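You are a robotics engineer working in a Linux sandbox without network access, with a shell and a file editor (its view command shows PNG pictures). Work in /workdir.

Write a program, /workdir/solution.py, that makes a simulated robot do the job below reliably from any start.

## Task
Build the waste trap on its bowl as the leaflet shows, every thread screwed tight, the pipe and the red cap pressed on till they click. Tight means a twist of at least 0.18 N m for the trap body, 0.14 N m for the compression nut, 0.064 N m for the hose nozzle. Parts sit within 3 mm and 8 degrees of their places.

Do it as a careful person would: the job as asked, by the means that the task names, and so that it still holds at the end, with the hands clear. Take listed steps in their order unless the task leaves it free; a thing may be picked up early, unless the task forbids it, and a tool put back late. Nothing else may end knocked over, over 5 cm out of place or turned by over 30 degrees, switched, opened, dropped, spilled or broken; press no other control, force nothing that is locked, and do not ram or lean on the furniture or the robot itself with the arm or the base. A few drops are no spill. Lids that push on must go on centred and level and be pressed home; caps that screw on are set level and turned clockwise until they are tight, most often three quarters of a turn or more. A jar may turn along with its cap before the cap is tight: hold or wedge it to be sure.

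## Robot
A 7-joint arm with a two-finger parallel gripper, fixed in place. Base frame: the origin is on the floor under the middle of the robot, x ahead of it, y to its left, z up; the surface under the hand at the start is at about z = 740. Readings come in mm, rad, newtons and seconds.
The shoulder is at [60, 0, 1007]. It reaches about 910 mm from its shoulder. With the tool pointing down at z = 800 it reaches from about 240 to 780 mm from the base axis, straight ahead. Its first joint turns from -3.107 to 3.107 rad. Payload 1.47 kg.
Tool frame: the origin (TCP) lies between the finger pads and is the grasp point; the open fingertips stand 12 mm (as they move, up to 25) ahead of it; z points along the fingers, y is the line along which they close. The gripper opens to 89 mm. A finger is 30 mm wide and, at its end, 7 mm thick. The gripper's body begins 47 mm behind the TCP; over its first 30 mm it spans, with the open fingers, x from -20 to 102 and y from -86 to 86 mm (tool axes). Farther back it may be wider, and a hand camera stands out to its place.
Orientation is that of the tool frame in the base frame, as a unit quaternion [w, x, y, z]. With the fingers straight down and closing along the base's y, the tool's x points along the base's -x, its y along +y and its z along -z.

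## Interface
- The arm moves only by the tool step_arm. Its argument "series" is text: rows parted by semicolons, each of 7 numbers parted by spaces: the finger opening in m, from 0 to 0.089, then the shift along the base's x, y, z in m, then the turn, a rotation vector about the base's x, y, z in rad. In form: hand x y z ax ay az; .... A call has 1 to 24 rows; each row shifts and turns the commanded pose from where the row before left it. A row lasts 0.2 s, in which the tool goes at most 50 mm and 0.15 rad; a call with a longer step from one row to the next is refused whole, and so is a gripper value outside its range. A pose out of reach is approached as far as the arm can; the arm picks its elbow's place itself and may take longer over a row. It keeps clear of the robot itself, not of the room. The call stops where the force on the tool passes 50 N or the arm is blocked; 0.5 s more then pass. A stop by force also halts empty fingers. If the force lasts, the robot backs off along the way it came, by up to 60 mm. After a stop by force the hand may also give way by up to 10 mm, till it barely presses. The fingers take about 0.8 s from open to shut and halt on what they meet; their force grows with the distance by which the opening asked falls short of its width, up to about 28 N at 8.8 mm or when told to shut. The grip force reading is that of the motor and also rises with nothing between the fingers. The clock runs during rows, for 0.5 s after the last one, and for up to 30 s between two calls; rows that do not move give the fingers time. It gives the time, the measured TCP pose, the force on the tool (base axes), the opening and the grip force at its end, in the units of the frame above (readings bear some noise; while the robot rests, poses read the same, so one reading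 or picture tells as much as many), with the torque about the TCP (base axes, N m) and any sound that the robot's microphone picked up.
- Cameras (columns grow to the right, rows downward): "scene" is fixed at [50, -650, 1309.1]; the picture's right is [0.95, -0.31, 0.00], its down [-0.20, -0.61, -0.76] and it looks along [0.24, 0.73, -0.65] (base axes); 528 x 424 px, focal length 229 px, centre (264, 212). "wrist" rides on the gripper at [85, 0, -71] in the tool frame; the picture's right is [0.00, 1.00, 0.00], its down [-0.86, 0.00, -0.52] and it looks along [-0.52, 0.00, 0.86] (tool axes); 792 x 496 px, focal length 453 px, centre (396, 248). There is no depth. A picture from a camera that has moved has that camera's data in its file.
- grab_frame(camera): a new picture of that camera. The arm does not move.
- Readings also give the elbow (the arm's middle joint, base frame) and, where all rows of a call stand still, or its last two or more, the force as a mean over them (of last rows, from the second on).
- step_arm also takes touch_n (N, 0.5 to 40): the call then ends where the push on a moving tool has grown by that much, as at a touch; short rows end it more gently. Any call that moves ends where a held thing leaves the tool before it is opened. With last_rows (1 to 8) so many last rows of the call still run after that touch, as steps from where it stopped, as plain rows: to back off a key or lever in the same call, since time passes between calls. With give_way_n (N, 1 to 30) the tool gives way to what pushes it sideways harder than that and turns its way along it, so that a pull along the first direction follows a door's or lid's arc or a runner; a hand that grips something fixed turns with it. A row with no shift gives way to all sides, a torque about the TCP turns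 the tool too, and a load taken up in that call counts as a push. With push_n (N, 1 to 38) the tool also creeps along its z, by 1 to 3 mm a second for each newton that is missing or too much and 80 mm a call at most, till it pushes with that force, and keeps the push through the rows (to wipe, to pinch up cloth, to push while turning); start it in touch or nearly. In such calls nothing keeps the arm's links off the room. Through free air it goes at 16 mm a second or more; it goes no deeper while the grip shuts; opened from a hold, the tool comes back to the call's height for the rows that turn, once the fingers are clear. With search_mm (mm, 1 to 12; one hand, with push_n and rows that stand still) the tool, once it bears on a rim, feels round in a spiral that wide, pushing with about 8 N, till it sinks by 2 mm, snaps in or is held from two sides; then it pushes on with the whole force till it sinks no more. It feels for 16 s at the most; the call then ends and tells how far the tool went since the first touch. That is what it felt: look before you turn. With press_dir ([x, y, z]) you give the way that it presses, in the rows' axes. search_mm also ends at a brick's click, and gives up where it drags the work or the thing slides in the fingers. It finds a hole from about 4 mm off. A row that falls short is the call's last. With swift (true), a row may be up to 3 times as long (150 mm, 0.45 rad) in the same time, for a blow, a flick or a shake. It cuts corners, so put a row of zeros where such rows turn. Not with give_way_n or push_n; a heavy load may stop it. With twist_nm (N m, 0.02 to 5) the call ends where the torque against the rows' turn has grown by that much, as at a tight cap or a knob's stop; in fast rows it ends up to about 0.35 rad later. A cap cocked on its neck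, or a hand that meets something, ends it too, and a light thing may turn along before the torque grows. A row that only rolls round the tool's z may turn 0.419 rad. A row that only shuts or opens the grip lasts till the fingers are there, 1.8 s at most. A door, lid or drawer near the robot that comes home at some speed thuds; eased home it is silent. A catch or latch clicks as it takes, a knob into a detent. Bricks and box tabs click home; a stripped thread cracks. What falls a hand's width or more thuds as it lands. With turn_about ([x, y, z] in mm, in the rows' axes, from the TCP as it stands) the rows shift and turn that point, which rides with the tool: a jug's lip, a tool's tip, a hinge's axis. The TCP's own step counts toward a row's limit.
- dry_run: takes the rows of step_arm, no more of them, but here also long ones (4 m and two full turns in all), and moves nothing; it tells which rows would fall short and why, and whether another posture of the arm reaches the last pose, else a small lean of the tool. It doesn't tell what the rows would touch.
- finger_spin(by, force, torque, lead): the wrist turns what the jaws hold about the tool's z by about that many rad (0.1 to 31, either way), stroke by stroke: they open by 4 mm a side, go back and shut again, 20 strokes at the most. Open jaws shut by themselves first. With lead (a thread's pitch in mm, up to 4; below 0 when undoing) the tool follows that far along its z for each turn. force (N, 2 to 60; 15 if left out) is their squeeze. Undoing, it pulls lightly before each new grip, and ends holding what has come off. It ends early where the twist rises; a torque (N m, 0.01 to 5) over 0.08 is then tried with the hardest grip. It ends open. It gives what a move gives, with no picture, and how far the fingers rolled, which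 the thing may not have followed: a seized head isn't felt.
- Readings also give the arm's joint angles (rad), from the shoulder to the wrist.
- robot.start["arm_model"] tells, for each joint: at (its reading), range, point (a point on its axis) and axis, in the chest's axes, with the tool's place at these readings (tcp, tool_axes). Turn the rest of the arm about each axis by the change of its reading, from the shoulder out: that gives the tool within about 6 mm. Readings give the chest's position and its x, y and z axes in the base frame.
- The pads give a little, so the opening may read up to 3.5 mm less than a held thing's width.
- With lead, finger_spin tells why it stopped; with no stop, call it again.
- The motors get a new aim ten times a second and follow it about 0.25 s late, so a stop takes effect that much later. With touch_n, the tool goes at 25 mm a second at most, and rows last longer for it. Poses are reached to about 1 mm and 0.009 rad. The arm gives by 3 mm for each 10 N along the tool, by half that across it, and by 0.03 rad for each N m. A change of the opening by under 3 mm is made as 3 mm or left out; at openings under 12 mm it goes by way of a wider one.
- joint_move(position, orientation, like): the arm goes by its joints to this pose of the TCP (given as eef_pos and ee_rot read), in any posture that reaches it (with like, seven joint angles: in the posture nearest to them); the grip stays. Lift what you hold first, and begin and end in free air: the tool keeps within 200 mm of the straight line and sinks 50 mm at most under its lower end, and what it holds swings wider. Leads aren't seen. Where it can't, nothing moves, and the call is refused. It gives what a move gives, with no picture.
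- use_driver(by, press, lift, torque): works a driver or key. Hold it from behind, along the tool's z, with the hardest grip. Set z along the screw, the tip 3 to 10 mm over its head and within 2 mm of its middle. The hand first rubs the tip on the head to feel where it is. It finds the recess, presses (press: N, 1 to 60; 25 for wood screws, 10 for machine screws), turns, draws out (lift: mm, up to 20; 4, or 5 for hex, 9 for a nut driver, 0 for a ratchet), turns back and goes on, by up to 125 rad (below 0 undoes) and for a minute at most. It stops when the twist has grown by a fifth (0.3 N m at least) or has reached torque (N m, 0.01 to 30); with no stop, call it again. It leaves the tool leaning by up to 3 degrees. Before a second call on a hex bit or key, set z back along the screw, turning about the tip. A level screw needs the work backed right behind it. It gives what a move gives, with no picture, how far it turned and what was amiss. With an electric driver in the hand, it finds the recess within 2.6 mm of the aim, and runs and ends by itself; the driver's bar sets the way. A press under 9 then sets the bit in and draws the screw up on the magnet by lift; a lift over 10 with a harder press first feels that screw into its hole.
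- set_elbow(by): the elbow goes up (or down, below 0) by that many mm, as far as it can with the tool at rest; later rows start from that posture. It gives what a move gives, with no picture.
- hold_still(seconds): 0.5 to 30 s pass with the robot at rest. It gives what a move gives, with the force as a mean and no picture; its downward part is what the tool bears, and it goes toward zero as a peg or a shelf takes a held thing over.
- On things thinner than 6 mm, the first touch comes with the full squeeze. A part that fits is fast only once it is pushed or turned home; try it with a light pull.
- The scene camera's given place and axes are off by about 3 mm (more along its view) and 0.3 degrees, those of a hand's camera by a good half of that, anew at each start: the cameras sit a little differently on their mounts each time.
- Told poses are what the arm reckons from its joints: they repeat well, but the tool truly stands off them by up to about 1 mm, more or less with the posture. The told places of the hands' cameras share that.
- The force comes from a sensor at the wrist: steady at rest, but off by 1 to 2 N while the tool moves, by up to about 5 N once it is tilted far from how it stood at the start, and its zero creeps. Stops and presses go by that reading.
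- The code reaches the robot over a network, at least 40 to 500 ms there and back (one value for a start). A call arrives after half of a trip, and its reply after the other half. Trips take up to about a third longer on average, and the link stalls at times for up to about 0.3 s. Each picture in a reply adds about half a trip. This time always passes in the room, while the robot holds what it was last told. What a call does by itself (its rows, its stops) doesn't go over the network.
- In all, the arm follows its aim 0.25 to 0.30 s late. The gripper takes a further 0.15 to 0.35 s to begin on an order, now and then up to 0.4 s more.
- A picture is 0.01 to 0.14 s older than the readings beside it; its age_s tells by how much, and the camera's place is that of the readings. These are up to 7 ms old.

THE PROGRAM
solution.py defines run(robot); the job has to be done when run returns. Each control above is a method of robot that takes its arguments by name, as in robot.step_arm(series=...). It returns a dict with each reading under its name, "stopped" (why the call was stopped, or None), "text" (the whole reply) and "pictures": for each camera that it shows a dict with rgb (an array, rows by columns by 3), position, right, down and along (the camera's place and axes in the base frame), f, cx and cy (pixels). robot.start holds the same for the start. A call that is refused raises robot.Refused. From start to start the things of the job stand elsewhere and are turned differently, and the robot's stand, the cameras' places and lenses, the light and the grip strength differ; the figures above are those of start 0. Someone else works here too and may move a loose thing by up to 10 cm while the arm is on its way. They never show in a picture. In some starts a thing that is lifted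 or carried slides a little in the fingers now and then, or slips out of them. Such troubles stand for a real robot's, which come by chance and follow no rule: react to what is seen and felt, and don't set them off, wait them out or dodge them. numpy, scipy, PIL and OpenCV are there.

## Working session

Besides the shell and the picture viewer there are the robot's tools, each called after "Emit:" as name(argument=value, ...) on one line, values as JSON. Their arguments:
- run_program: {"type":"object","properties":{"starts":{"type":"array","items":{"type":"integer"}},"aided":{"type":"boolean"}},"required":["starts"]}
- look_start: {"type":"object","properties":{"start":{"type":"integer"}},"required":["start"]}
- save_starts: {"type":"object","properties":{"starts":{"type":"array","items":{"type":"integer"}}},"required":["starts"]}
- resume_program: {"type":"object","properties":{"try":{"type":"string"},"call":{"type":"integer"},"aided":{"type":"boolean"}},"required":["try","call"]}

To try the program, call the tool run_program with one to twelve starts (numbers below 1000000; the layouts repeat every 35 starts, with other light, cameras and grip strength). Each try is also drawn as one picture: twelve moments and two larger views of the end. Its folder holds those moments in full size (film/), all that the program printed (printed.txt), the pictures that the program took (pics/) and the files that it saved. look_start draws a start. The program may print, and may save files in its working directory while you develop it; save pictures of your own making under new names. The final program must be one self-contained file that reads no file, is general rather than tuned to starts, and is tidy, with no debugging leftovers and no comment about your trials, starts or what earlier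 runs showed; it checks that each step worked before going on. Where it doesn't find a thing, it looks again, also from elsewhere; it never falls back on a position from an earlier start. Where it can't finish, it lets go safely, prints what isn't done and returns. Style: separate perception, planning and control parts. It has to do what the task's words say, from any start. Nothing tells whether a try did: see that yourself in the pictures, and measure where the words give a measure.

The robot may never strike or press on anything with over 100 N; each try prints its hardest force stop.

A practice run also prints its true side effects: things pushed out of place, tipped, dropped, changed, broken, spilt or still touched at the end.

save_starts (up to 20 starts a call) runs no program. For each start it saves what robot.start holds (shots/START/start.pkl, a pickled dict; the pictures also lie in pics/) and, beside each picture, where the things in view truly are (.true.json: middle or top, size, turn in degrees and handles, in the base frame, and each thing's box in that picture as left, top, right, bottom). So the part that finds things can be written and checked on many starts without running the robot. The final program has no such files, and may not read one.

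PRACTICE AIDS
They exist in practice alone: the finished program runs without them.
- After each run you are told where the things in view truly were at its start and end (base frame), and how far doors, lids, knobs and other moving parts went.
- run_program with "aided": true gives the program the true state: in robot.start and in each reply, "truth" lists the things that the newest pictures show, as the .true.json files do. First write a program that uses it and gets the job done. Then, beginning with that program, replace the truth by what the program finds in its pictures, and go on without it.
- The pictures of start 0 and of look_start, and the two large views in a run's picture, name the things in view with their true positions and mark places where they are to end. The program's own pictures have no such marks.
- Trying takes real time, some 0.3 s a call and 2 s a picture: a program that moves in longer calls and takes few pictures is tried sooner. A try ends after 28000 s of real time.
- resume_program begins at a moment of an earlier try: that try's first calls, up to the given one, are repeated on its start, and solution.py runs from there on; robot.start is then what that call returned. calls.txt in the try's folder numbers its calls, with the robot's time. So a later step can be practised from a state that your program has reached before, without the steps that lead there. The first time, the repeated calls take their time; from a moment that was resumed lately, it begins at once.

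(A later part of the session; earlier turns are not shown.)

```bash
cd /workdir; cat dev/src/60_job.py
```

```text
# ======================================================================================
# The job
# ======================================================================================

class Scout:
    """Takes the camera to things, and keeps the world up to date with what it shows."""

    def __init__(self, hand):
        self.hand, self.arm, self.planner, self.world = hand, hand.arm, hand.planner, hand.world
        self.surveys = 0

    def survey(self):
        """Looks the whole table over."""
        world, pictures, tools = self.world, [], self.planner.sweep(self.surveys % 2)
        self.surveys += 1
        self.arm.set_opening(89)
        for tool, q, reached in zip(tools, *self.planner.chain.solve(tools)):
            if reached:
                if pictures or world.stand is None:
                    self.arm.go_by_joints(tool, q)
                else:
                    self.hand.travel(tool, q)
                pictures.append(self.hand.picture())
        if not world.read_layout(pictures, self.arm.width):
            raise Setback("the bowl's stand is not to be seen")
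        world.read_parts(pictures, [part for part in PARTS if part not in world.built])

    def look_at(self, target, distance, but=None):
        """Two pictures of a point, from well apart."""
        pictures = []
        for tool, q in self.planner.views(target, distance, but):
            self.hand.travel(tool, q)
            pictures.append(self.hand.picture())
        return pictures

    def find_stand(self):
        """Finds the stand after it has been moved."""
        for distance in (400, 480):
            if self.world.read_stand(self.look_at(self.world.stand.p + 40 * UP, distance)):
                return
        raise Setback("the bowl's stand is not to be seen")

    def locate(self, part):
        """Finds a loose part from close by: where it was, else round there, else anywhere on the table."""
        world, distance = self.world, 250
        self.arm.set_opening(89)
        for _ in range(6):
            if part not in world.loose:
                self.survey()
                continue
            target = world.loose[part].apply(part.shape.middle)
            pictures = self.look_at(target, distance, part)
            if world.stand_has_moved(pictures):
                self.find_stand()
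            world.read_parts(pictures, world.moved_parts(pictures, part))
            sighting = search(part, pictures, world)
            if sighting:
                world.loose[part] = sighting.pose
                if distance == 250 and flat_distance(sighting.pose.apply(part.shape.middle), target) < 60:
                    return sighting.pose
            elif distance > 250:
                del world.loose[part]
            distance = 250 if sighting or distance > 250 else 430
        raise Setback(f'the {part.name} is not to be seen')

    def confirm(self, part):
        """Looks at a part once more from the standoff."""
        pose = self.world.recheck(part, self.hand.picture())
        if pose is None:
            raise Setback(f'the {part.name} is no longer where it was')
        return pose

    def measure_hold(self, picture):
        grasp = self.hand.grasp
        grasp.hold = read_hold(grasp.part, grasp.hold, self.arm.pose, picture)

    def inspect(self, part, pose):
        """Where a part that has been put on the trap truly is, in the stand's frame, or None if it isn't there."""
        self.arm.set_opening(89)
        for _ in range(2):
            pictures = self.look_at(self.world.seat(part).apply(part.shape.middle), 210)
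            if self.world.track_stand(pictures, [(part.shape, self.world.stand @ pose)]):
                return self.world.read_built(part, pose, pictures)
            self.find_stand()
        return None


class Job:
    """Builds the trap, part by part."""

    TRIES = 8       # for each part

    def __init__(self, robot):
        self.arm, self.world = Arm(robot), World()
        self.planner = Planner(Chain(robot.start), self.world)
        self.hand = Hand(self.arm, self.planner)
        self.scout = Scout(self.hand)

    def run(self):
        for part in PARTS:
            if not self.fit(part):
                break
        self.stand_clear()
        left = [part.name for part in PARTS if part not in self.world.built]
        print('Not done: ' + ', '.join(left) + '.' if left else 'The trap is built.')

    def fit(self, part):
        for _ in range(self.TRIES):
            try:
                self.fetch(part)
                self.finish(part, self.set_on())
                return True
            except Setback as setback:
                print(f'{part.name}: {setback}')
                self.recover()
        return False

    def recover(self):
        """Sets down what the hand still holds."""
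        hand = self.hand
        try:
            if hand.grasp:
                part = hand.grasp.part
                rest = self.planner.resting_place(hand.grasp, [0, np.pi / 2, -np.pi / 2], self.planner.spots(part))
                self.put_down(rest)
        except Setback as setback:
            print(setback)

    def stand_clear(self):
        self.arm.shift(60 * UP)

    # ---- from the table

    def fetch(self, part):
        """Takes a part in a grasp that suits the trap, after turning it or bringing it nearer if need be."""
        for _ in range(4):
            transfer = self.planner.transfer(part, self.scout.locate(part))
            if transfer is None:
                raise Setback('there is no way to grip it')
            self.pick(transfer.grasp)
            if transfer.rest is None:
                return
            self.put_down(transfer.rest)
        raise Setback('it does not come to lie as it should')

    def pick(self, grasp):
        part, hand = grasp.part, self.hand
        self.arm.set_opening(grasp.opening)
        hand.travel(grasp.tool(self.world.loose[part]).backed(STANDOFF))
        hand.close_on(grasp, self.planner.above_floor(grasp, self.scout.confirm(part)))
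        hand.lift()
        self.scout.measure_hold(hand.picture())

    def put_down(self, rest):
        hand = self.hand
        hand.travel(hand.grasp.tool(rest).shifted(40 * UP))
        self.scout.measure_hold(hand.picture())
        hand.set_down(self.planner.squared(hand.grasp, rest))

    # ---- onto the trap

    def hover(self):
        """Holds the part over its seat, and measures both. Gives the pose in which it is to meet the trap."""
        hand, world, grasp = self.hand, self.world, self.hand.grasp
        part = grasp.part
        for _ in range(4):
            pose = self.planner.over_seat(grasp)
            if pose is None:
                raise Setback('the trap is out of reach in this grasp')
            hand.travel(grasp.tool(pose).shifted((part.mouth + HOVER) * UP))
            picture, planned = hand.picture(), world.stand
            self.scout.measure_hold(picture)
            if not world.track_stand([picture], [(part.shape, self.arm.pose @ grasp.hold)]):
                self.scout.find_stand()
            elif flat_distance(world.stand.p, planned.p) < 12:
                return world.stand @ planned.inverse() @ pose
        raise Setback('the trap could not be measured')

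    def set_on(self):
        """Puts the held part on the trap, as far as this grasp takes it. Gives its pose in the stand's frame."""
        arm, hand, grasp = self.arm, self.hand, self.hand.grasp
        part, seat = grasp.part, self.hover()
        entry = seat.shifted(part.mouth * UP)
        if part.ring:
            toward = unit((grasp.tool(entry).p - entry.p) * [1, 1, 0])
            hand.touch_down(grasp.tool(entry.turned(turn(deg(4) * np.cross(toward, UP)), entry.p)), 1.5, 6)
        elif part.thread:
            hand.touch_down(grasp.tool(entry), 3, 5)
        else:
            hand.touch_down(grasp.tool(entry), 3, 4)
            hand.press(17 if part is INLET else 4, grasp.tool(seat).p[2] + (15 if part is INLET else 0))
        if not part.ring:
            hand.check_hold()
        return self.world.stand.inverse() @ arm.pose @ grasp.hold

    def regrasp(self, part, pose):
        """Takes a part that stands on the trap from straight above. Its pose is in the stand's frame."""
        arm, hand, pose = self.arm, self.hand, self.world.stand @ pose
        radius, height = part.grip
        tool = self.planner.from_above(part, 2 * radius + Hand.REGRIP, pose, height)
        if tool is None:
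            raise Setback('the trap is out of reach')
        grasp = Grasp(part, tool.inverse() @ pose, 2 * radius, 2 * radius + Hand.REGRIP)
        arm.set_opening(grasp.opening)
        hand.travel(tool.backed(STANDOFF))
        hand.close_on(grasp, self.sight_on_trap(part, pose))

    def sight_on_trap(self, part, pose):
        """Measures a part on the trap anew from where the hand is."""
        picture, before = self.hand.picture(), self.world.stand
        if not self.world.track_stand([picture], [(part.shape, pose)]):
            raise Setback('the trap has been moved')
        return refine(part.shape, self.world.stand @ before.inverse() @ pose, [picture], SEATED, (7, 5, 3, 2, 1.5))[0]

    def thumb(self, part, pose, height, force, till_click=False):
        """Presses on a part from above with the fingertips, which meet it at a height over its foot."""
        arm, hand, pose = self.arm, self.hand, self.world.stand @ pose
        tool = self.planner.from_above(part, part.thumb, pose, height)
        if tool is None:
            raise Setback('the trap is out of reach')
        arm.set_opening(part.thumb)
        hand.travel(tool.backed(30))
        seen = self.sight_on_trap(part, pose)
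        tool = tool.shifted((seen.p - pose.p) * [1, 1, 0])
        hand.touch_down(tool.shifted(10 * part.ring * UP), 2, 14)
        hand.press(force, tool.p[2] - 45, till_click)
        hand.withdraw(30)

    def finish(self, part, pose):
        """Takes a part that has been set on the trap home, and checks the result."""
        arm, hand, world, clicks = self.arm, self.hand, self.world, self.arm.clicks
        home = world.stand.inverse() @ world.seat(part)
        askew = wrap(pose.yaw - home.yaw) * part.keyed
        if part.thread and angle_between(arm.pose.axis, -UP) > deg(6) or part is INLET and abs(askew) > deg(2):
            hand.let_go()
            self.regrasp(part, pose)
        if part.thread:
            hand.press(3, arm.pose.p[2] - 4)
            twist = hand.screw()
            hand.let_go()
            if twist < 0.75 * part.twist:
                raise Setback('it did not come tight')
        elif part is INLET:
            pose = world.stand.inverse() @ arm.pose @ hand.grasp.hold
            hand.turn_by(wrap(pose.yaw - home.yaw), 0.1, (world.stand @ pose).p, 0)
            hand.let_go()
            self.thumb(part, Pose(pose.p, home.R), PIPE.height, 46, till_click=True)
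        else:
            hand.let_go()
            self.thumb(part, home, part.shape.height, 46 if part is PLUG else 4, till_click=part is PLUG)
        if part in (INLET, PLUG) and arm.clicks == clicks:
            print('no click')
        seen = self.scout.inspect(part, home)
        if seen is None or np.linalg.norm(seen.p - home.p) > 2.5 or seen.tilt > deg(6):
            raise Setback('it does not sit as it should')
        world.built[part] = Pose(home.p, yawed(seen.yaw) if part.keyed else home.R)


def run(robot):
    Job(robot).run()
```

```bash
cd /workdir; cat dev/src/40_plan.py
```

```text
@dataclass
class Grasp:
    part: Part
    hold: Pose          # the part in the tool frame
    width: float        # the opening at which the pads meet it
    opening: float      # the opening to come and go with

    def tool(self, pose):
        return pose @ self.hold.inverse()


@dataclass
class Transfer:
    grasp: Grasp
    rest: Pose = None   # where the part is set down on the table; None if it goes onto the trap


def lowest_corner(R, offsets, width):
    """The height of the fingers' lowest corner over the point that they hold, which lies at offsets from their tips."""
    return -offsets @ R[2] - 15 * abs(R[2, 0]) - (width / 2 + 11) * abs(R[2, 1])


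def between_pads(offsets, points, margin):
    """How many of some points lie between the pads, for each offset of their origin from the fingertips."""
    x, _, z = np.moveaxis(offsets[:, None] + points, -1, 0)
    return np.sum((np.abs(x) < 15 + margin) & (z < margin) & (z > -34), 1)


def pinches(part, pose, outward, tilts=None):
    """Ways to grip a rigid part across its axis: tool poses, widths and costs.

    With tilts, the part is to be set down on the table at one of them; without, it is to go onto the trap.
    """
    across = np.cross(UP, pose.axis if abs(pose.axis[2]) < 0.99 else outward)
    across = unit(across - pose.axis * (across @ pose.axis))
    frames = np.column_stack([np.cross(across, pose.axis), across, pose.axis]) @ yawed(deg(np.arange(0, 360, 15)))
    drums, floor = part.shape.pieces[0].drums, pose.apply(part.shape.cloud(6))[:, 2].min()
    widest, slants = drums[:, 0].max(), deg(np.arange(-70, 71, 10) if tilts or part.aslant else [0])
    drums = drums[drums[:, 2] - drums[:, 1] > 9] if tilts else drums[drums[:, 0] == part.grip[0]]
    offsets = np.array(list(itertools.product(np.arange(-12, 12.1, 1.5), [0], -np.arange(1.5, 25, 1.5))))
    found = []
    for (radius, low, high), tilt, slant in itertools.product(drums, tilts or [0], slants):
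        held, lying, count = pitched(slant - tilt) @ DOWN, abs(np.sin(tilt)) > 0.5, (high - low) // 25 + 1
        wider = np.array([[side * np.sqrt(r ** 2 - radius ** 2), 0, z] for r, a, b in part.shape.pieces[0].drums if r > radius + 0.3
                          for side in (-1, 0, 1) for z in np.linspace(a, b, 6)]).reshape(-1, 3)
        turns = frames @ held
        turns = turns[(turns[:, 2, 2] < -0.3) & (np.abs(turns[:, 2, 1]) < 0.55)]
        turns = turns[np.abs(turns[:, :, 1] @ pose.R[:, 0]) > 0.9] if part.keyed and lying else turns
        for site in low + (high - low) * (np.arange(count) + 0.5) / count:
            contact = between_pads(offsets, np.outer(np.arange(low + 0.5, high) - site, held[2]), -0.7)
            free = between_pads(offsets, (wider - site * UP) @ held, 1.5) == 0
            costs = np.where(free & (contact >= 6), 0.06 * np.maximum(14 - contact, 0), np.inf) + slant ** 2 * (1 if tilts else 2)
            costs += 0.01 * np.abs(offsets[:, 0]) + 0.004 * np.abs(offsets[:, 2] + 9) + 0.004 * abs(site - part.shape.height / 2)
            if tilts:
                under = widest if lying else part.shape.height - site if tilt else site
                drop = np.maximum(-under - lowest_corner(pitched(slant) @ DOWN, offsets, 0), 0)
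                costs += np.where(drop < MOST_DROP, 0.05 * drop, np.inf) + 0.01 * (widest - radius)
            centre = pose.p + site * pose.axis
            for R in turns:
                clear = centre[2] + lowest_corner(R, offsets, 2 * radius) > floor + 1.4
                left = np.where(clear, costs + angle_between(R[:, 2], -UP) ** 2, np.inf)
                for _ in range(5):
                    if np.isfinite(left.min()):
                        offset = offsets[left.argmin()]
                        found.append((centre - R @ (offset + fingertip(2 * radius) * UP), R, 2 * radius, left.min()))
                        left[np.linalg.norm(offsets - offset, axis=1) < 4] = np.inf
    p, R, widths, costs = map(np.array, zip(*found)) if found else np.zeros((4, 0))
    return Pose(p, R), widths, costs


def wall_grips(part, pose, on_peg):
    """Ways to take a ring by its wall with one finger inside it: tool poses, widths and leans."""
    inner, outer = part.wall
    chord = np.sqrt(inner ** 2 - 15 ** 2)       # where the inner pad's corners meet the wall
    width, floor = outer - chord, (BOSS if on_peg else 0) + 0.6
    tools, leans = [], []
    for lean in sorted({part.lean, max(part.lean, deg(12))}) if on_peg else [0.0]:
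        for yaw, flip in itertools.product(deg(np.arange(0, 360, 15)), (0, np.pi)):
            R = turn(-lean * X) @ DOWN
            tool = Pose([0, chord + 0.4, floor] - R @ [0, 0.85 - width / 2, fingertip(width)], R @ yawed(flip))
            tools.append(pose @ Pose(R=yawed(yaw)) @ tool)
            leans.append(lean)
    return Pose.stack(tools), np.full(len(tools), width), np.array(leans)


MOST_DROP = 4.0         # how far over the table a part may be let go when the fingers reach lower than it
WALL_SQUEEZE = 5.5      # how much narrower than a ring's wall the fingers are told to shut
WALL_SLACK = 5.5        # how much wider than a ring's wall the fingers come
SLACKS = (14, 4), (8, 1)    # how much wider than a rigid part they come, and the room they need then
STANDOFF = 50.0         # how far from a grasp the hand stops to look
HOVER = 22.0            # how far over the trap a part waits while both are measured


class Planner:
    """Chooses views, routes, grasps and resting places that the arm can reach without touching anything."""

    def __init__(self, chain, world):
        self.chain, self.world = chain, world

    def outward(self, point):
        return heading(bearing(point - self.chain.shoulder))

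    # ---- reach and clearance

    def reach(self, tools, then=()):
        """Postures for tool poses and what each costs; infinite where they, or the poses that follow, fail."""
        q, reached = self.chain.solve(tools)
        for later in then:
            reached &= self.chain.solve(later, q, rounds=12)[1]
        points = self.chain.forward(q)[1]
        reached &= (np.abs(q[:, 6]) < 2.75) & (self.arm_room(points) > 0)
        strain = 0.02 * q[:, 6] ** 2 + 0.1 * q[:, 4] ** 2 + 0.5 * np.maximum(0.3 - np.abs(q[:, 5]), 0)
        return q, np.where(reached, strain + 5 * np.maximum(self.chain.stretch(points) - 0.95, 0), np.inf)

    def arm_room(self, joints):
        """The room round the forearm and the wrist."""
        shares = np.linspace(0, 1, 6)[:, None]
        points = np.concatenate([joints[:, [a]] * (1 - shares) + joints[:, [b]] * shares for a, b in ((3, 4), (4, 6))], 1)
        return np.minimum(clearance(points, self.world.obstacles(), 120.0), points[..., 2].min(1) - TABLE) - 68

    def hand_room(self, tools, opening, but=None, extra=()):
        """The room round the hand: to the table and the slabs under it, and to all else."""
        world, things = self.world, self.world.obstacles(but) + list(extra)
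        digits, palm = tools.apply(fingers(round(opening)).cloud(6)), tools.apply(PALM.cloud(14))
        below = [np.minimum(clearance(points, world.slabs(), 15.0), points[..., 2].min(1) - TABLE) for points in (digits, palm)]
        return np.minimum(below[0], below[1] - 8), np.minimum(clearance(digits, things, 25.0), clearance(palm, things, 30.0) - 5)

    # ---- routes

    def lowest(self, tool, opening, grasp):
        points = [fingers(round(opening)).cloud(20), PALM.cloud(30)]
        if grasp:
            points.append(grasp.hold.apply(grasp.part.shape.cloud(8)))
        return tool.apply(np.vstack(points))[..., 2].min(-1)

    def raised(self, q, height, opening, grasp):
        """A posture over the given one with everything above a height, drawn in as far as reach demands."""
        tool = self.chain.forward(q)[0][0]
        rise = height - self.lowest(tool, opening, grasp)
        if rise < 3:
            return q
        options = tool.shifted(rise * UP - np.outer([0, 30, -40, 60, -80, 100, 150], self.outward(tool.p)))
        postures, reached = self.chain.solve(options, q)
        return postures[reached.argmax()] if reached.any() else None

    def route(self, start, goal, opening, grasp):
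        """Postures that lead from one posture to another over everything on the table, or None."""
        tools = self.chain.forward([start, goal])[0]
        routes = [[goal]] if flat_distance(*tools.p) < 45 else []
        for extra in (0, 60, 120, 200, 280):
            vias = [self.raised(q, self.world.top() + 30 + extra, opening, grasp) for q in (start, goal)]
            if all(via is not None for via in vias):
                routes.append([via for via, q in zip(vias, (start, goal)) if via is not q] + [goal])
        for route in routes:
            legs = np.concatenate([np.linspace(a, b, 4 + int(np.abs(b - a).max() / 0.06)) for a, b in zip([start] + route, route)])
            path, joints, _ = self.chain.forward(legs)
            room = np.minimum(*self.hand_room(path, opening))
            if grasp:
                load = (path @ grasp.hold).apply(grasp.part.shape.cloud(8))
                room = np.minimum(room, clearance(load, self.world.obstacles() + self.world.slabs()))
            if room.min() > min(6, room[0] - 2, room[-1] - 2) and self.arm_room(joints).min() > -10:
                return route
        return None

    # ---- views

    @staticmethod
    def camera_poses(target, rays, ups, distance):
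        """Tool poses from which the camera sees the target along rays, a little over the picture's middle."""
        right = unit(np.cross(rays, ups))
        axes = np.stack([right, np.cross(rays, right), rays], -1) @ turn(deg(-6) * X)
        return Pose(target - distance * rays, axes) @ CAMERA.inverse()

    def sweep(self, again):
        """Views of the whole table: outward on the way there, inward on the way back."""
        views = []
        for angles, radius, slant, distance in ((range(-45, 106, 25), 690, 19, 560), (range(90, -31, -40), 390, -12, 470)):
            for out in heading(deg(np.array(angles) + 12 * again)):
                target = self.chain.shoulder * [1, 1, 0] + (radius + 40 * again) * out + TABLE * UP
                ray = np.sin(deg(slant)) * out - np.cos(deg(slant)) * UP
                views.append(self.camera_poses(target, ray, out, distance))
        return Pose.stack(views)

    def views(self, target, distance, but=None, avoid=()):
        """Two postures from which a point shows from well apart; they keep off the rays to avoid, if they can."""
        world, out = self.world, self.outward(target)
        rays = np.array([np.sin(slant) * heading(bearing(out) + angle) - np.cos(slant) * UP
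                         for slant in deg([12, 24, 36]) for angle in deg(np.arange(0, 360, 30))])
        rays = np.tile(rays, (3, 1))
        ups = np.repeat(heading(bearing(out) + deg([0, 70, -70])), len(rays) // 3, 0)
        tools = self.camera_poses(target, rays, ups, distance)
        q, cost = self.reach(tools)
        cost += np.where(self.hand_room(tools, 89)[1] > 15, 0, np.inf) + 0.3 * angle_between(tools.axis, -UP) ** 2
        eyes, around = target - distance * rays, target + 30 * heading(deg([0, 90, 180, 270]))
        for point in (target, *around):
            for shape, pose in world.covers(but):
                beyond = point + (point - eyes) * (point[2] - TABLE - 4) / (eyes[:, 2:] - point[2])
                if flat_distance(pose.p, target) > 5:
                    cost += 0.15 * shape.hides(pose.local(beyond), pose.local(eyes))
        for ray in avoid:
            cost += 0.5 * (angle_between(rays, ray) < deg(14))
        pairs = cost[:, None] + cost + 2 * np.maximum(deg(42) - angle_between(rays[:, None], rays), 0)
        best = np.unravel_index(pairs.argmin(), pairs.shape)
        return [(tools[k], q[k]) for k in best] if np.isfinite(pairs.min()) else []

    # ---- grasps

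    def sound_grasps(self, part, pose, tools, widths, slack, margin):
        """For each tool pose, what gripping the part there costs; infinite if it can't be done."""
        cost = self.reach(tools, (tools.backed(STANDOFF), tools.shifted(40 * UP)))[1]
        for width in np.unique(widths):
            for opening, back, own in ((width, 0, -0.3), (width + slack, 0, 1.5), (width + slack, 18, 1.5),
                                       (width + slack, STANDOFF, 4)):
                some = np.flatnonzero((widths == width) & np.isfinite(cost))
                if not len(some):
                    break
                at = tools[some].backed(back)
                points = at.apply(np.vstack([fingers(round(opening + 1)).cloud(6), PALM.cloud(14)]))
                if part.ring:
                    good = clearance(points, self.world.covers(part), 10.0) > margin
                else:
                    good = clearance(points, [(part.shape, pose)], 5.0) > own
                    below, beside = self.hand_room(at[good], opening, part)
                    good[good] = (below > 1.2) & (beside > margin)
                cost[some[~good]] = np.inf
        return cost

    def grasps(self, part, pose, tools, widths, costs, slacks):
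        """Yields sound grasps out of those given, the cheap ones and those with more room first."""
        order = np.argsort(costs)
        for slack, margin in slacks:
            seen = set()
            for first in range(0, len(order), 100):
                some = np.array([k for k in order[first:first + 100] if tools.R[k].round(2).tobytes() not in seen])
                if not len(some):
                    continue
                total = costs[some] + self.sound_grasps(part, pose, tools[some], widths[some], slack, margin)
                for k in some[np.argsort(total)][:np.isfinite(total).sum()]:
                    if tools.R[k].round(2).tobytes() not in seen:
                        seen.add(tools.R[k].round(2).tobytes())
                        yield Grasp(part, tools[k].inverse() @ pose, widths[k], widths[k] + slack)

    def over_seat(self, grasp):
        """The best pose in which to set a held part on the trap, at its seat's height, or None.

        The pipe may go in at another yaw, since it can be turned afterwards.
        """
        part, seat = grasp.part, self.world.seat(grasp.part)
        yaws = deg(np.array([0.0]) if part is TRAP else np.arange(-180, 180, 15))
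        poses = seat @ Pose(np.zeros((len(yaws), 3)), yawed(yaws))
        tools = grasp.tool(poses)
        cost = self.reach(tools.shifted((part.mouth + HOVER) * UP), [tools])[1]
        depth = part.mouth - 1 if part.ring else part.mouth - 16 if part is INLET else 0
        room = self.hand_room(tools.shifted((depth + 8 * part.ring) * UP), grasp.opening, part)[1]
        cost += np.where(room > (0.5 if part.grip else -10), 0.03 * np.maximum(10 - room, 0), np.inf)
        cost += (0.2 * (yaws != 0) + 0.05 * np.abs(yaws)) * part.keyed
        return poses[cost.argmin()] if np.isfinite(cost.min()) else None

    def from_above(self, part, opening, pose, height):
        """The best tool pose straight over a part on the trap, with the fingertips at a height over its foot, or None."""
        tools = Pose(np.tile(pose.p + (height + fingertip(opening)) * UP, (24, 1)), yawed(deg(np.arange(0, 360, 15))) @ DOWN)
        own = [(Shape(*part.shape.pieces[1:]), pose)] if part.keyed else []
        room = np.minimum(self.hand_room(tools, opening, part, own)[1], 12)
        cost = self.reach(tools.backed(STANDOFF), [tools])[1] + 0.05 * (room.max() - room)
        return tools[cost.argmin()] if np.isfinite(cost.min()) else None

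    def above_floor(self, grasp, pose):
        """A part's pose, raised as far as the fingers need to stay off the table."""
        below = self.hand_room(Pose.stack([grasp.tool(pose)]), grasp.opening, grasp.part)[0][0]
        return pose if grasp.part.ring else pose.shifted(max(1.2 - below, 0) * UP)

    def squared(self, grasp, rest):
        """A resting pose, with the height set anew for the part as it is turned."""
        return rest

    def free_roll(self, tool, q, grasp, limit):
        """The range of the last joint over which the hand can turn without touching anything."""
        rolls = np.linspace(-limit, limit, 59)
        tools = Pose(np.tile(tool.p - grasp.part.thread * UP, (len(rolls), 1)), yawed(q[6] - rolls) @ tool.R)
        palms = tools.apply(PALM.cloud(14))
        barred = rolls[clearance(palms, self.world.obstacles(grasp.part)) < 12]
        return max([-limit, *barred[barred < q[6]] + 0.1]), min([limit, *barred[barred > q[6]] - 0.1])

    def spots(self, part):
        """Level places within easy reach, the roomiest first."""
        world = self.world
        radii, angles = (a.ravel() for a in np.meshgrid(np.arange(380, 641, 20), deg(np.arange(-70, 131, 2))))
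        points = self.chain.shoulder * [1, 1, 0] + radii[:, None] * heading(angles)
        points[:, 2] = world.floor(points)
        level = np.minimum(inside_by(world.outline, points) - 25, world.from_slab_edges(points))
        room = clearance(points[:, None] + np.outer([10, 40, 80], UP), world.obstacles(part), 200.0)
        need = np.minimum(part.shape.radius + 15, 45)
        merit = np.minimum(room, 120) + np.minimum(level, part.shape.radius + 30) - 0.25 * np.abs(radii - 510)
        merit = np.where((level > need - 10) & (room > need), merit - 0.03 * flat_distance(points, world.stand.p), -np.inf)
        found = []
        while np.isfinite(merit.max()) and len(found) < 12:
            found.append(points[merit.argmax()])
            merit[flat_distance(points, found[-1]) < 40] = -np.inf
        return np.array(found).reshape(-1, 3)

    def resting_place(self, grasp, tilts, spots):
        """The best pose in which to set a held part down with its axis at one of some tilts, or None."""
        world, shape, hold = self.world, grasp.part.shape, grasp.hold
        slant = min(wrap(np.array(tilts) + np.arctan2(hold.axis[0], -hold.axis[2])), key=abs)
        R = pitched(slant) @ DOWN @ hold.R
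        R = yawed(deg(np.arange(0, 360, 20))) @ (swing(R[:, 2], UP) @ R if grasp.part.ring else R)
        ranks, R = np.repeat(np.arange(len(spots)), len(R)), np.tile(R, (len(spots), 1, 1))
        poses = Pose(spots[ranks] - (R @ shape.middle) * [1, 1, 0] - np.min(R[:, 2] @ shape.cloud(8).T, 1)[:, None] * UP, R)
        points = poses.apply(shape.cloud(8))
        feet = points[:, points[0, :, 2] < points[0, :, 2].min() + SLAB + 1] if len(points) else points
        good = np.all((world.floor(feet) == spots[ranks, 2:]) & (world.from_slab_edges(feet) > 4), 1)
        good &= clearance(points, world.obstacles(grasp.part), 10.0) > 8
        if not good.any():
            return None
        poses, tools = poses[good], grasp.tool(poses[good])
        cost = self.reach(tools, (tools.backed(STANDOFF), tools.shifted(40 * UP)))[1]
        cost += 0.03 * ranks[good] + 0.6 * np.sum(poses.axis * self.outward(poses.p), 1)
        for k in np.argsort(cost)[:np.isfinite(cost).sum()]:
            below, beside = self.hand_room(tools[[k]], grasp.opening, grasp.part)
            if beside > 8 and (below > -MOST_DROP - 1 or grasp.part.ring):
                return poses[k]
        return None

    def transfer(self, part, pose):
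        """What to do next with a loose part: onto the trap if that can be done, else a step toward it."""
        if part.ring:
            tools, widths, leans = wall_grips(part, pose, on_peg=abs(pose.p[2] - TABLE - PEG) < 5)
            grasps = self.grasps(part, pose, tools, widths, 3 * leans, [(WALL_SLACK, 1.5)])
        else:
            grasps = self.grasps(part, pose, *pinches(part, pose, self.outward(pose.p)), SLACKS)
        for grasp in itertools.islice(grasps, 40):
            if self.over_seat(grasp) is not None:
                return Transfer(grasp)
        return None if part.ring else self.restaging(part, pose)

    def restaging(self, part, pose):
        """A move that leaves a part within easy reach: upright if possible, else lying, else upside down."""
        spots = self.spots(part)
        for tilts, allowed in (([0], part is not INLET), ([np.pi / 2, -np.pi / 2], True), ([np.pi], pose.axis[2] < -0.9)):
            grasps = self.grasps(part, pose, *pinches(part, pose, self.outward(pose.p), tilts), SLACKS) if allowed else ()
            for grasp in itertools.islice(grasps, 30):
                rest = self.resting_place(grasp, tilts, spots)
                if rest is not None:
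                    return Transfer(grasp, rest)
        return None
```

```bash
cd /workdir; cat dev/src/20_vision.py dev/src/24_layout.py
```

```text
# ======================================================================================
# Perception
# ======================================================================================

class Lens:
    """What has been learnt about the hand camera: how it truly sits, and its colour cast."""

    # log(red / green) and log(blue / green) of each paint but black
    HUES = np.array([(-0.18, 0.14), (0.16, -0.30), (0.02, -0.05), (-0.13, -0.11), (-0.34, 0.42), (0.74, -0.13), (0.37, -0.23)])

    def __init__(self):
        self.mount = Pose()
        self.cast = np.zeros(2)
        self.offsets = []

    def place(self, frame, tool):
        """The camera's told place, less the steady offset by which it differs from the arm's own reckoning."""
        axes = np.column_stack([frame['right'], frame['down'], frame['along']])
        self.offsets.append(frame['position'] - tool.apply(CAMERA.p))
        return Pose(frame['position'] - np.median(self.offsets, 0), Rotation.from_matrix(axes).as_matrix())

    def paints(self, hues):
        return np.argmin([np.sum((hues - self.cast - hue) ** 2, -1) for hue in self.HUES], 0)

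    def balance(self, pictures):
        """Takes the cast from the table and the boards."""
        hues = np.concatenate([picture.hues[picture.free][::20] for picture in pictures])
        for _ in range(3):
            paints = self.paints(hues)
            found = [np.median(hues[paints == p], 0) - self.HUES[p] for p in (Paint.CLOTH, Paint.WOOD) if np.any(paints == p)]
            self.cast = np.mean(found, 0) if found else self.cast


class Picture:
    """One frame of the hand camera, with its geometry and the fingers masked out."""

    def __init__(self, frame, lens, tool, opening):
        self.told = lens.place(frame, tool)
        self.lens, self.tool, self.f = lens, self.told @ CAMERA.inverse(), frame['f']
        self.centre = np.array([frame['cx'], frame['cy']]) - 0.5
        self.size = np.array(frame['rgb'].shape[1::-1])
        self.tones = cv2.GaussianBlur(np.log(frame['rgb'].astype(np.float32) + 12), (0, 0), 0.7)
        self.camera = self.told @ lens.mount
        hidden = np.zeros(self.size[::-1], np.uint8)
        for piece in fingers(round(opening)).pieces:
            corners = np.clip(self.project(tool.apply(piece.cloud(100))), -1e4, 1e4)
            cv2.fillConvexPoly(hidden, cv2.convexHull(corners.astype(np.int32)), 1)
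        self.free = cv2.dilate(hidden, np.ones((11, 11), np.uint8)) == 0

    @property
    def hues(self):
        return cv2.GaussianBlur(self.tones[..., [0, 2]] - self.tones[..., [1]], (0, 0), 0.7)

    def paints(self):
        return self.lens.paints(self.hues).astype(np.uint8)

    def painted(self, paint):
        """Where the picture has this paint. Thin rings blur, so they are also told by contrast."""
        if paint not in (Paint.BLACK, Paint.BLUE):
            return self.paints == paint
        width = np.ones((int(12 * self.f / (self.camera.p[2] - TABLE)) | 1,) * 2, np.uint8)
        if paint == Paint.BLUE:
            blue = ((self.hues - self.lens.cast) @ [-1, 1]).astype(np.float32)
            return (self.paints == paint) | (blue > 0.15) & (cv2.morphologyEx(blue, cv2.MORPH_TOPHAT, width) > 0.25)
        dip = cv2.morphologyEx(self.tones.max(-1), cv2.MORPH_BLACKHAT, width)
        return (dip > 0.2) & (self.paints == Paint.GREY) | (dip > 0.6) & (self.paints == Paint.WOOD)

    def project(self, points):
        local = self.camera.local(points)
        return self.centre + self.f * local[..., :2] / np.maximum(local[..., 2:], 1e-3)

    def rays(self, pixels):
        flat = (np.asarray(pixels, float) - self.centre) / self.f
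        return unit(np.concatenate([flat, np.ones_like(flat[..., :1])], -1) @ self.camera.R.T)

    def on_level(self, pixels, height):
        rays = self.rays(pixels)
        return self.camera.p + rays * (height - self.camera.p[2]) / np.minimum(rays[..., 2:], -1e-3)

    def frames(self, pixels):
        return np.all((pixels >= 3) & (pixels < self.size - 3), -1)

    def shows(self, pixels):
        """Whether pixels lie in the frame and clear of the fingers."""
        at = np.clip(np.round(pixels), 0, self.size - 1).astype(int)
        return self.frames(pixels) & self.free[at[..., 1], at[..., 0]]

    @staticmethod
    def sample(image, pixels):
        pixels = pixels.astype(np.float32)
        return cv2.remap(image, pixels[..., 0], pixels[..., 1], cv2.INTER_LINEAR, borderMode=cv2.BORDER_REPLICATE)


def edge_spacing(picture, pose):
    return max(1.0, 4 * np.linalg.norm(pose.p - picture.camera.p) / picture.f)


def match_edges(picture, shape, pose, reach, covers, masked):
    """Pairs the edges that the shape should show with edges in the picture, within reach (pixels).

    Gives the points (base frame), their normals in the picture, how far along these the picture's
    edge lies, and how clear it is (0 to 1).
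    """
    eye = picture.camera.p
    points, tangents, _ = shape.edges(pose.local(eye), edge_spacing(picture, pose))
    points, tangents = pose.apply(points), tangents @ pose.R.T
    pixels = picture.project(points)
    keep = picture.shows(pixels) if masked else picture.frames(pixels)
    for other, at in covers:
        keep &= ~other.hides(at.local(points), at.local(eye))
    points, pixels = points[keep], pixels[keep]
    if not len(points):
        return points, pixels, np.zeros(0), np.zeros(0)
    along = unit(picture.project(points + 0.1 * tangents[keep]) - pixels)
    normals = np.column_stack([along[:, 1], -along[:, 0]])
    offsets = np.arange(-np.ceil(reach) - 1.5, np.ceil(reach) + 1.6, 0.5)
    line = pixels[:, None] + offsets[:, None] * normals[:, None]
    tones = sum(picture.sample(picture.tones, line + s * along[:, None]) for s in (-1.2, 0, 1.2)) / 3
    slope = tones[:, 2:] - tones[:, :-2]
    grey = slope.mean(-1, keepdims=True)
    strength = np.sqrt(grey[..., 0] ** 2 + 4 * np.sum((slope - grey) ** 2, -1))
    left, middle, right = strength[:, :-2], strength[:, 1:-1], strength[:, 2:]
    offsets = offsets[2:-2]
    clear = middle ** 2 / (middle ** 2 + 0.05 ** 2)
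    merit = ((middle >= left) & (middle > right)) * clear * middle ** 0.4 * np.exp(-(offsets / reach) ** 2)
    rows, best = np.arange(len(points)), merit.argmax(1)
    left, middle, right = left[rows, best], middle[rows, best], right[rows, best]
    fine = np.clip(0.25 * (right - left) / np.maximum(2 * middle - left - right, 1e-6), -0.3, 0.3)
    return points, normals, offsets[best] + fine, clear[rows, best] * (merit[rows, best] > 0)


def edge_gradients(picture, points, normals):
    """How far each edge moves along its normal (pixels) for each mm that its point moves."""
    local = picture.camera.local(points)
    depth = local[:, 2:]
    return picture.f / depth * np.hstack([normals, -np.sum(normals * local[:, :2], 1, keepdims=True) / depth]) @ picture.camera.R.T


def edge_equations(picture, shape, pose, reach, covers, masked=True):
    """Rows for a least-squares step of the pose (shift, turn) and of the camera, with misses and weights."""
    points, normals, miss, clear = match_edges(picture, shape, pose, reach, covers, masked)
    pull = edge_gradients(picture, points, normals)
    own = pull @ picture.camera.R
    rows = np.hstack([pull, np.cross(points - pose.p, pull), -own, -np.cross(picture.camera.local(points), own)])
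    return rows, miss, clear / (1 + (2 * miss / reach) ** 2)


def doubt(shifts, turns, axes=np.eye(3)):
    """How firmly a fit keeps to its guess, given how far that may be off along and about some axes."""
    return block_diag(*(axes @ np.diag(1 / np.square(spread)) @ axes.T for spread in (shifts, turns)))


def fit_step(pose, guess, firmness, rows, miss, weight):
    """One least-squares step of a pose."""
    drift = np.r_[pose.p - guess.p, turn_vector(pose.R @ guess.R.T)]
    step = np.linalg.solve(rows.T @ (rows * weight[:, None]) + firmness, rows.T @ (weight * miss) - firmness @ drift)
    return Pose(pose.p + step[:3], turn(step[3:]) @ pose.R)


def refine(shape, guess, pictures, firmness, reaches=(10, 7, 5, 3, 2, 1.5), covers=()):
    """Fits a shape's edges to pictures. Gives its pose and the share of its edges that were found."""
    pose, sharpness = guess, 0.0
    for reach in reaches:
        found = [edge_equations(picture, shape, pose, reach, covers) for picture in pictures]
        rows, miss, weight = (np.concatenate(column) for column in zip(*found))
        if len(miss) < 10:
            return pose, 0.0
        pose, sharpness = fit_step(pose, guess, firmness, rows[:, :6], miss, weight / reach ** 2), weight.mean()
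    return pose, sharpness


class PadOutline:
    """The far edge and the end of each open finger pad in the tool frame, as the hand camera sees them."""

    def __init__(self, opening):
        self.corner = np.array([-15.7, opening / 2 + 0.7, fingertip(opening) - 0.9])

    def edges(self, eye, spacing):
        runs = [(self.corner + length * along, along) for along in (X, -UP) for length in np.arange(5, 25, spacing / 2)]
        points, tangents = np.array(runs).swapaxes(0, 1)
        return np.vstack([points, points * [1, -1, 1]]), np.vstack([tangents, tangents]), None


def calibrate(lens, pictures, slabs, opening):
    """Finds how the hand camera truly sits, from the finger pads near by and from slabs on the table far off.

    slabs are pairs of shape and pose; they are given back with their poses mended.
    """
    count, start = len(slabs), [pose for _, pose in slabs]
    firmness = 1 / np.r_[np.tile([20, 20, 0.7, 1e-5, 1e-5, 0.05], count), 2, 2, 2, 0.004, 0.004, 0.004] ** 2
    for reach in (12, 8, 6, 4, 3, 2, 1.5, 1.5):
        drift = [np.r_[pose.p - first.p, 0, 0, 0] for (_, pose), first in zip(slabs, start)]
        left, right = np.diag(firmness), -firmness * np.concatenate([*drift, lens.mount.p, turn_vector(lens.mount.R)])
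        for picture in pictures:
            for k, (shape, pose) in enumerate([*slabs, (PadOutline(opening), picture.tool)]):
                rows, miss, weight = edge_equations(picture, shape, pose, reach, (), masked=k < count)
                wide = np.zeros((len(rows), len(firmness)))
                wide[:, 6 * k:6 * k + 6], wide[:, -6:] = rows[:, :6], rows[:, 6:]
                left += wide.T @ (wide * weight[:, None]) / reach ** 2
                right += wide.T @ (weight * miss) / reach ** 2
        steps = np.linalg.solve(left, right).reshape(-1, 6)
        slabs = [(shape, Pose(pose.p + step[:3], turn(step[3:]) @ pose.R)) for (shape, pose), step in zip(slabs, steps)]
        lens.mount = lens.mount @ Pose(steps[-1, :3], turn(steps[-1, 3:]))
        for picture in pictures:
            picture.camera = picture.told @ lens.mount
    return slabs


class Ground:
    """The paints of some pictures, laid out on a level grid at one height."""

    CELL = 4.0

    def __init__(self, pictures, height, centre, reach):
        ticks = np.arange(-reach, reach + 1, self.CELL)
        self.points = np.stack(np.meshgrid(centre[0] + ticks, centre[1] + ticks, [height]), -1)[:, :, 0]
        self.votes = np.zeros((len(Paint), len(ticks), len(ticks)), np.float32)
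        for picture in pictures:
            pixels = picture.project(self.points)
            rows, columns = np.nonzero(picture.shows(pixels))
            u, v = np.round(pixels[rows, columns]).astype(int).T
            self.votes[picture.paints[v, u], rows, columns] += 1
        self.seen = self.votes.any(0)

    def share(self, *paints):
        return self.votes[list(paints)].sum(0) / np.maximum(self.votes.sum(0), 1)

    def match(self, slab, signs, yaws):
        """Lays a slab where the signs are most positive inside it and negative around it. Gives pose and score."""
        ticks = self.CELL * np.arange(-int(slab.radius / self.CELL) - 30, int(slab.radius / self.CELL) + 31)
        grid = np.stack(np.meshgrid(ticks, ticks, [SLAB / 2]), -1)[:, :, 0]
        best = None, -1.0
        for yaw in yaws:
            distance = slab.distance(grid @ yawed(yaw))
            inside, around = distance < 0, (distance >= 0) & (distance < 20)
            scores = cv2.filter2D(signs.astype(np.float32), -1, inside / inside.sum() - around / around.sum(),
                                  borderType=cv2.BORDER_CONSTANT) / 2
            if scores.max() > best[1]:
                best = Pose([*self.points.reshape(-1, 3)[scores.argmax(), :2], TABLE], yawed(yaw)), scores.max()
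        return best


ON_TABLE = doubt((6, 6, 0.01), (1e-4, 1e-4, 0.06))


def find_boards(pictures, ground):
    """The parts boards and their pegs, as pairs of shape and pose."""
    signs, found = ground.share(Paint.WOOD) - ground.share(Paint.CLOTH), []
    for _ in range(2):
        pose, score = ground.match(BOARD, signs, deg(np.arange(0, 180, 4)))
        if score < 0.45:
            break
        pose = refine(BOARD, pose, pictures, ON_TABLE)[0]
        signs[BOARD.distance(pose.local(ground.points)) < 10] = 0
        options = [(pegs, pose @ Pose(R=yawed(yaw))) for pegs in (TRAP_PEGS, INLET_PEGS) for yaw in (0, np.pi)]
        found += [(BOARD, pose), max(options, key=lambda option: refine(*option, pictures, 20 * ON_TABLE, (3, 2, 1.5))[1])]
    return found


def find_stand(pictures, ground, branches):
    """The pose of the bowl's stand, with x toward its lug, or None.

    The square plate leaves four choices; the lug and the branches (points in the stand's frame) decide.
    """
    signs = ground.share(Paint.GREEN) - ground.share(Paint.CLOTH, Paint.WOOD)
    pose, score = ground.match(PLATE, signs, deg(np.arange(0, 90, 4)))
    if score < 0.3:
        return None
    pose = refine(PLATE, pose, pictures, ON_TABLE, (14, 10, 7, 5, 3, 2))[0]
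    points = np.vstack([Block((40, 50), (-5, 5), (28, 28.1)).cloud(1), *branches])

    def greyness(option):
        votes = []
        for picture in pictures:
            pixels = picture.project(option.apply(points[~BOWL.hides(points, option.local(picture.camera.p))]))
            u, v = np.round(pixels[picture.shows(pixels)]).astype(int).T
            votes.extend(picture.paints[v, u] == Paint.GREY)
        return (np.sum(votes) + 1) / (len(votes) + 2)

    return max((pose @ Pose(R=yawed(k * np.pi / 2)) for k in range(4)), key=greyness)


def find_table(ground, slabs):
    """The corners of the table top, as far as it has been seen."""
    top = ground.share(Paint.CLOTH) > 0.3
    for shape, pose in slabs:
        top |= shape.distance(pose.local(ground.points)) < 10
    labels, count = ndimage.label(ndimage.binary_opening(top, iterations=2))
    largest = labels == 1 + np.argmax(np.bincount(labels.ravel(), minlength=2)[1:])
    if not count:
        return None
    return cv2.convexHull(cv2.boxPoints(cv2.minAreaRect(ground.points[largest, :2].astype(np.float32))))[:, 0]


def inside_by(outline, points):
    """How far points lie inside a convex, counter-clockwise outline."""
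    along = unit(np.roll(outline, -1, 0) - outline)
    inward = np.column_stack([-along[:, 1], along[:, 0]])
    return np.min(points[..., :2] @ inward.T - np.sum(outline * inward, 1), -1)


def find_leaflet(pictures, ground, outline):
    """The pose of the leaflet, from the patch of table that it hides, or None."""
    hidden = ground.share(Paint.CLOTH, Paint.WOOD) < 0.01
    signs = np.where(hidden, 1, -1) * (ground.seen & (inside_by(outline, ground.points) > 0))
    pose, score = ground.match(Shape(Block((-210, 210), (-96.5, 96.5), (0, SLAB))), signs, deg(np.arange(0, 180, 4)))
    if score < 0.3:
        return None
    if pose.local(np.zeros(3))[1] > 0:
        pose = pose @ Pose(R=yawed(np.pi))
    return refine(LEAF, pose, pictures, ON_TABLE, (20, 14, 10, 7, 5, 3))[0]
```

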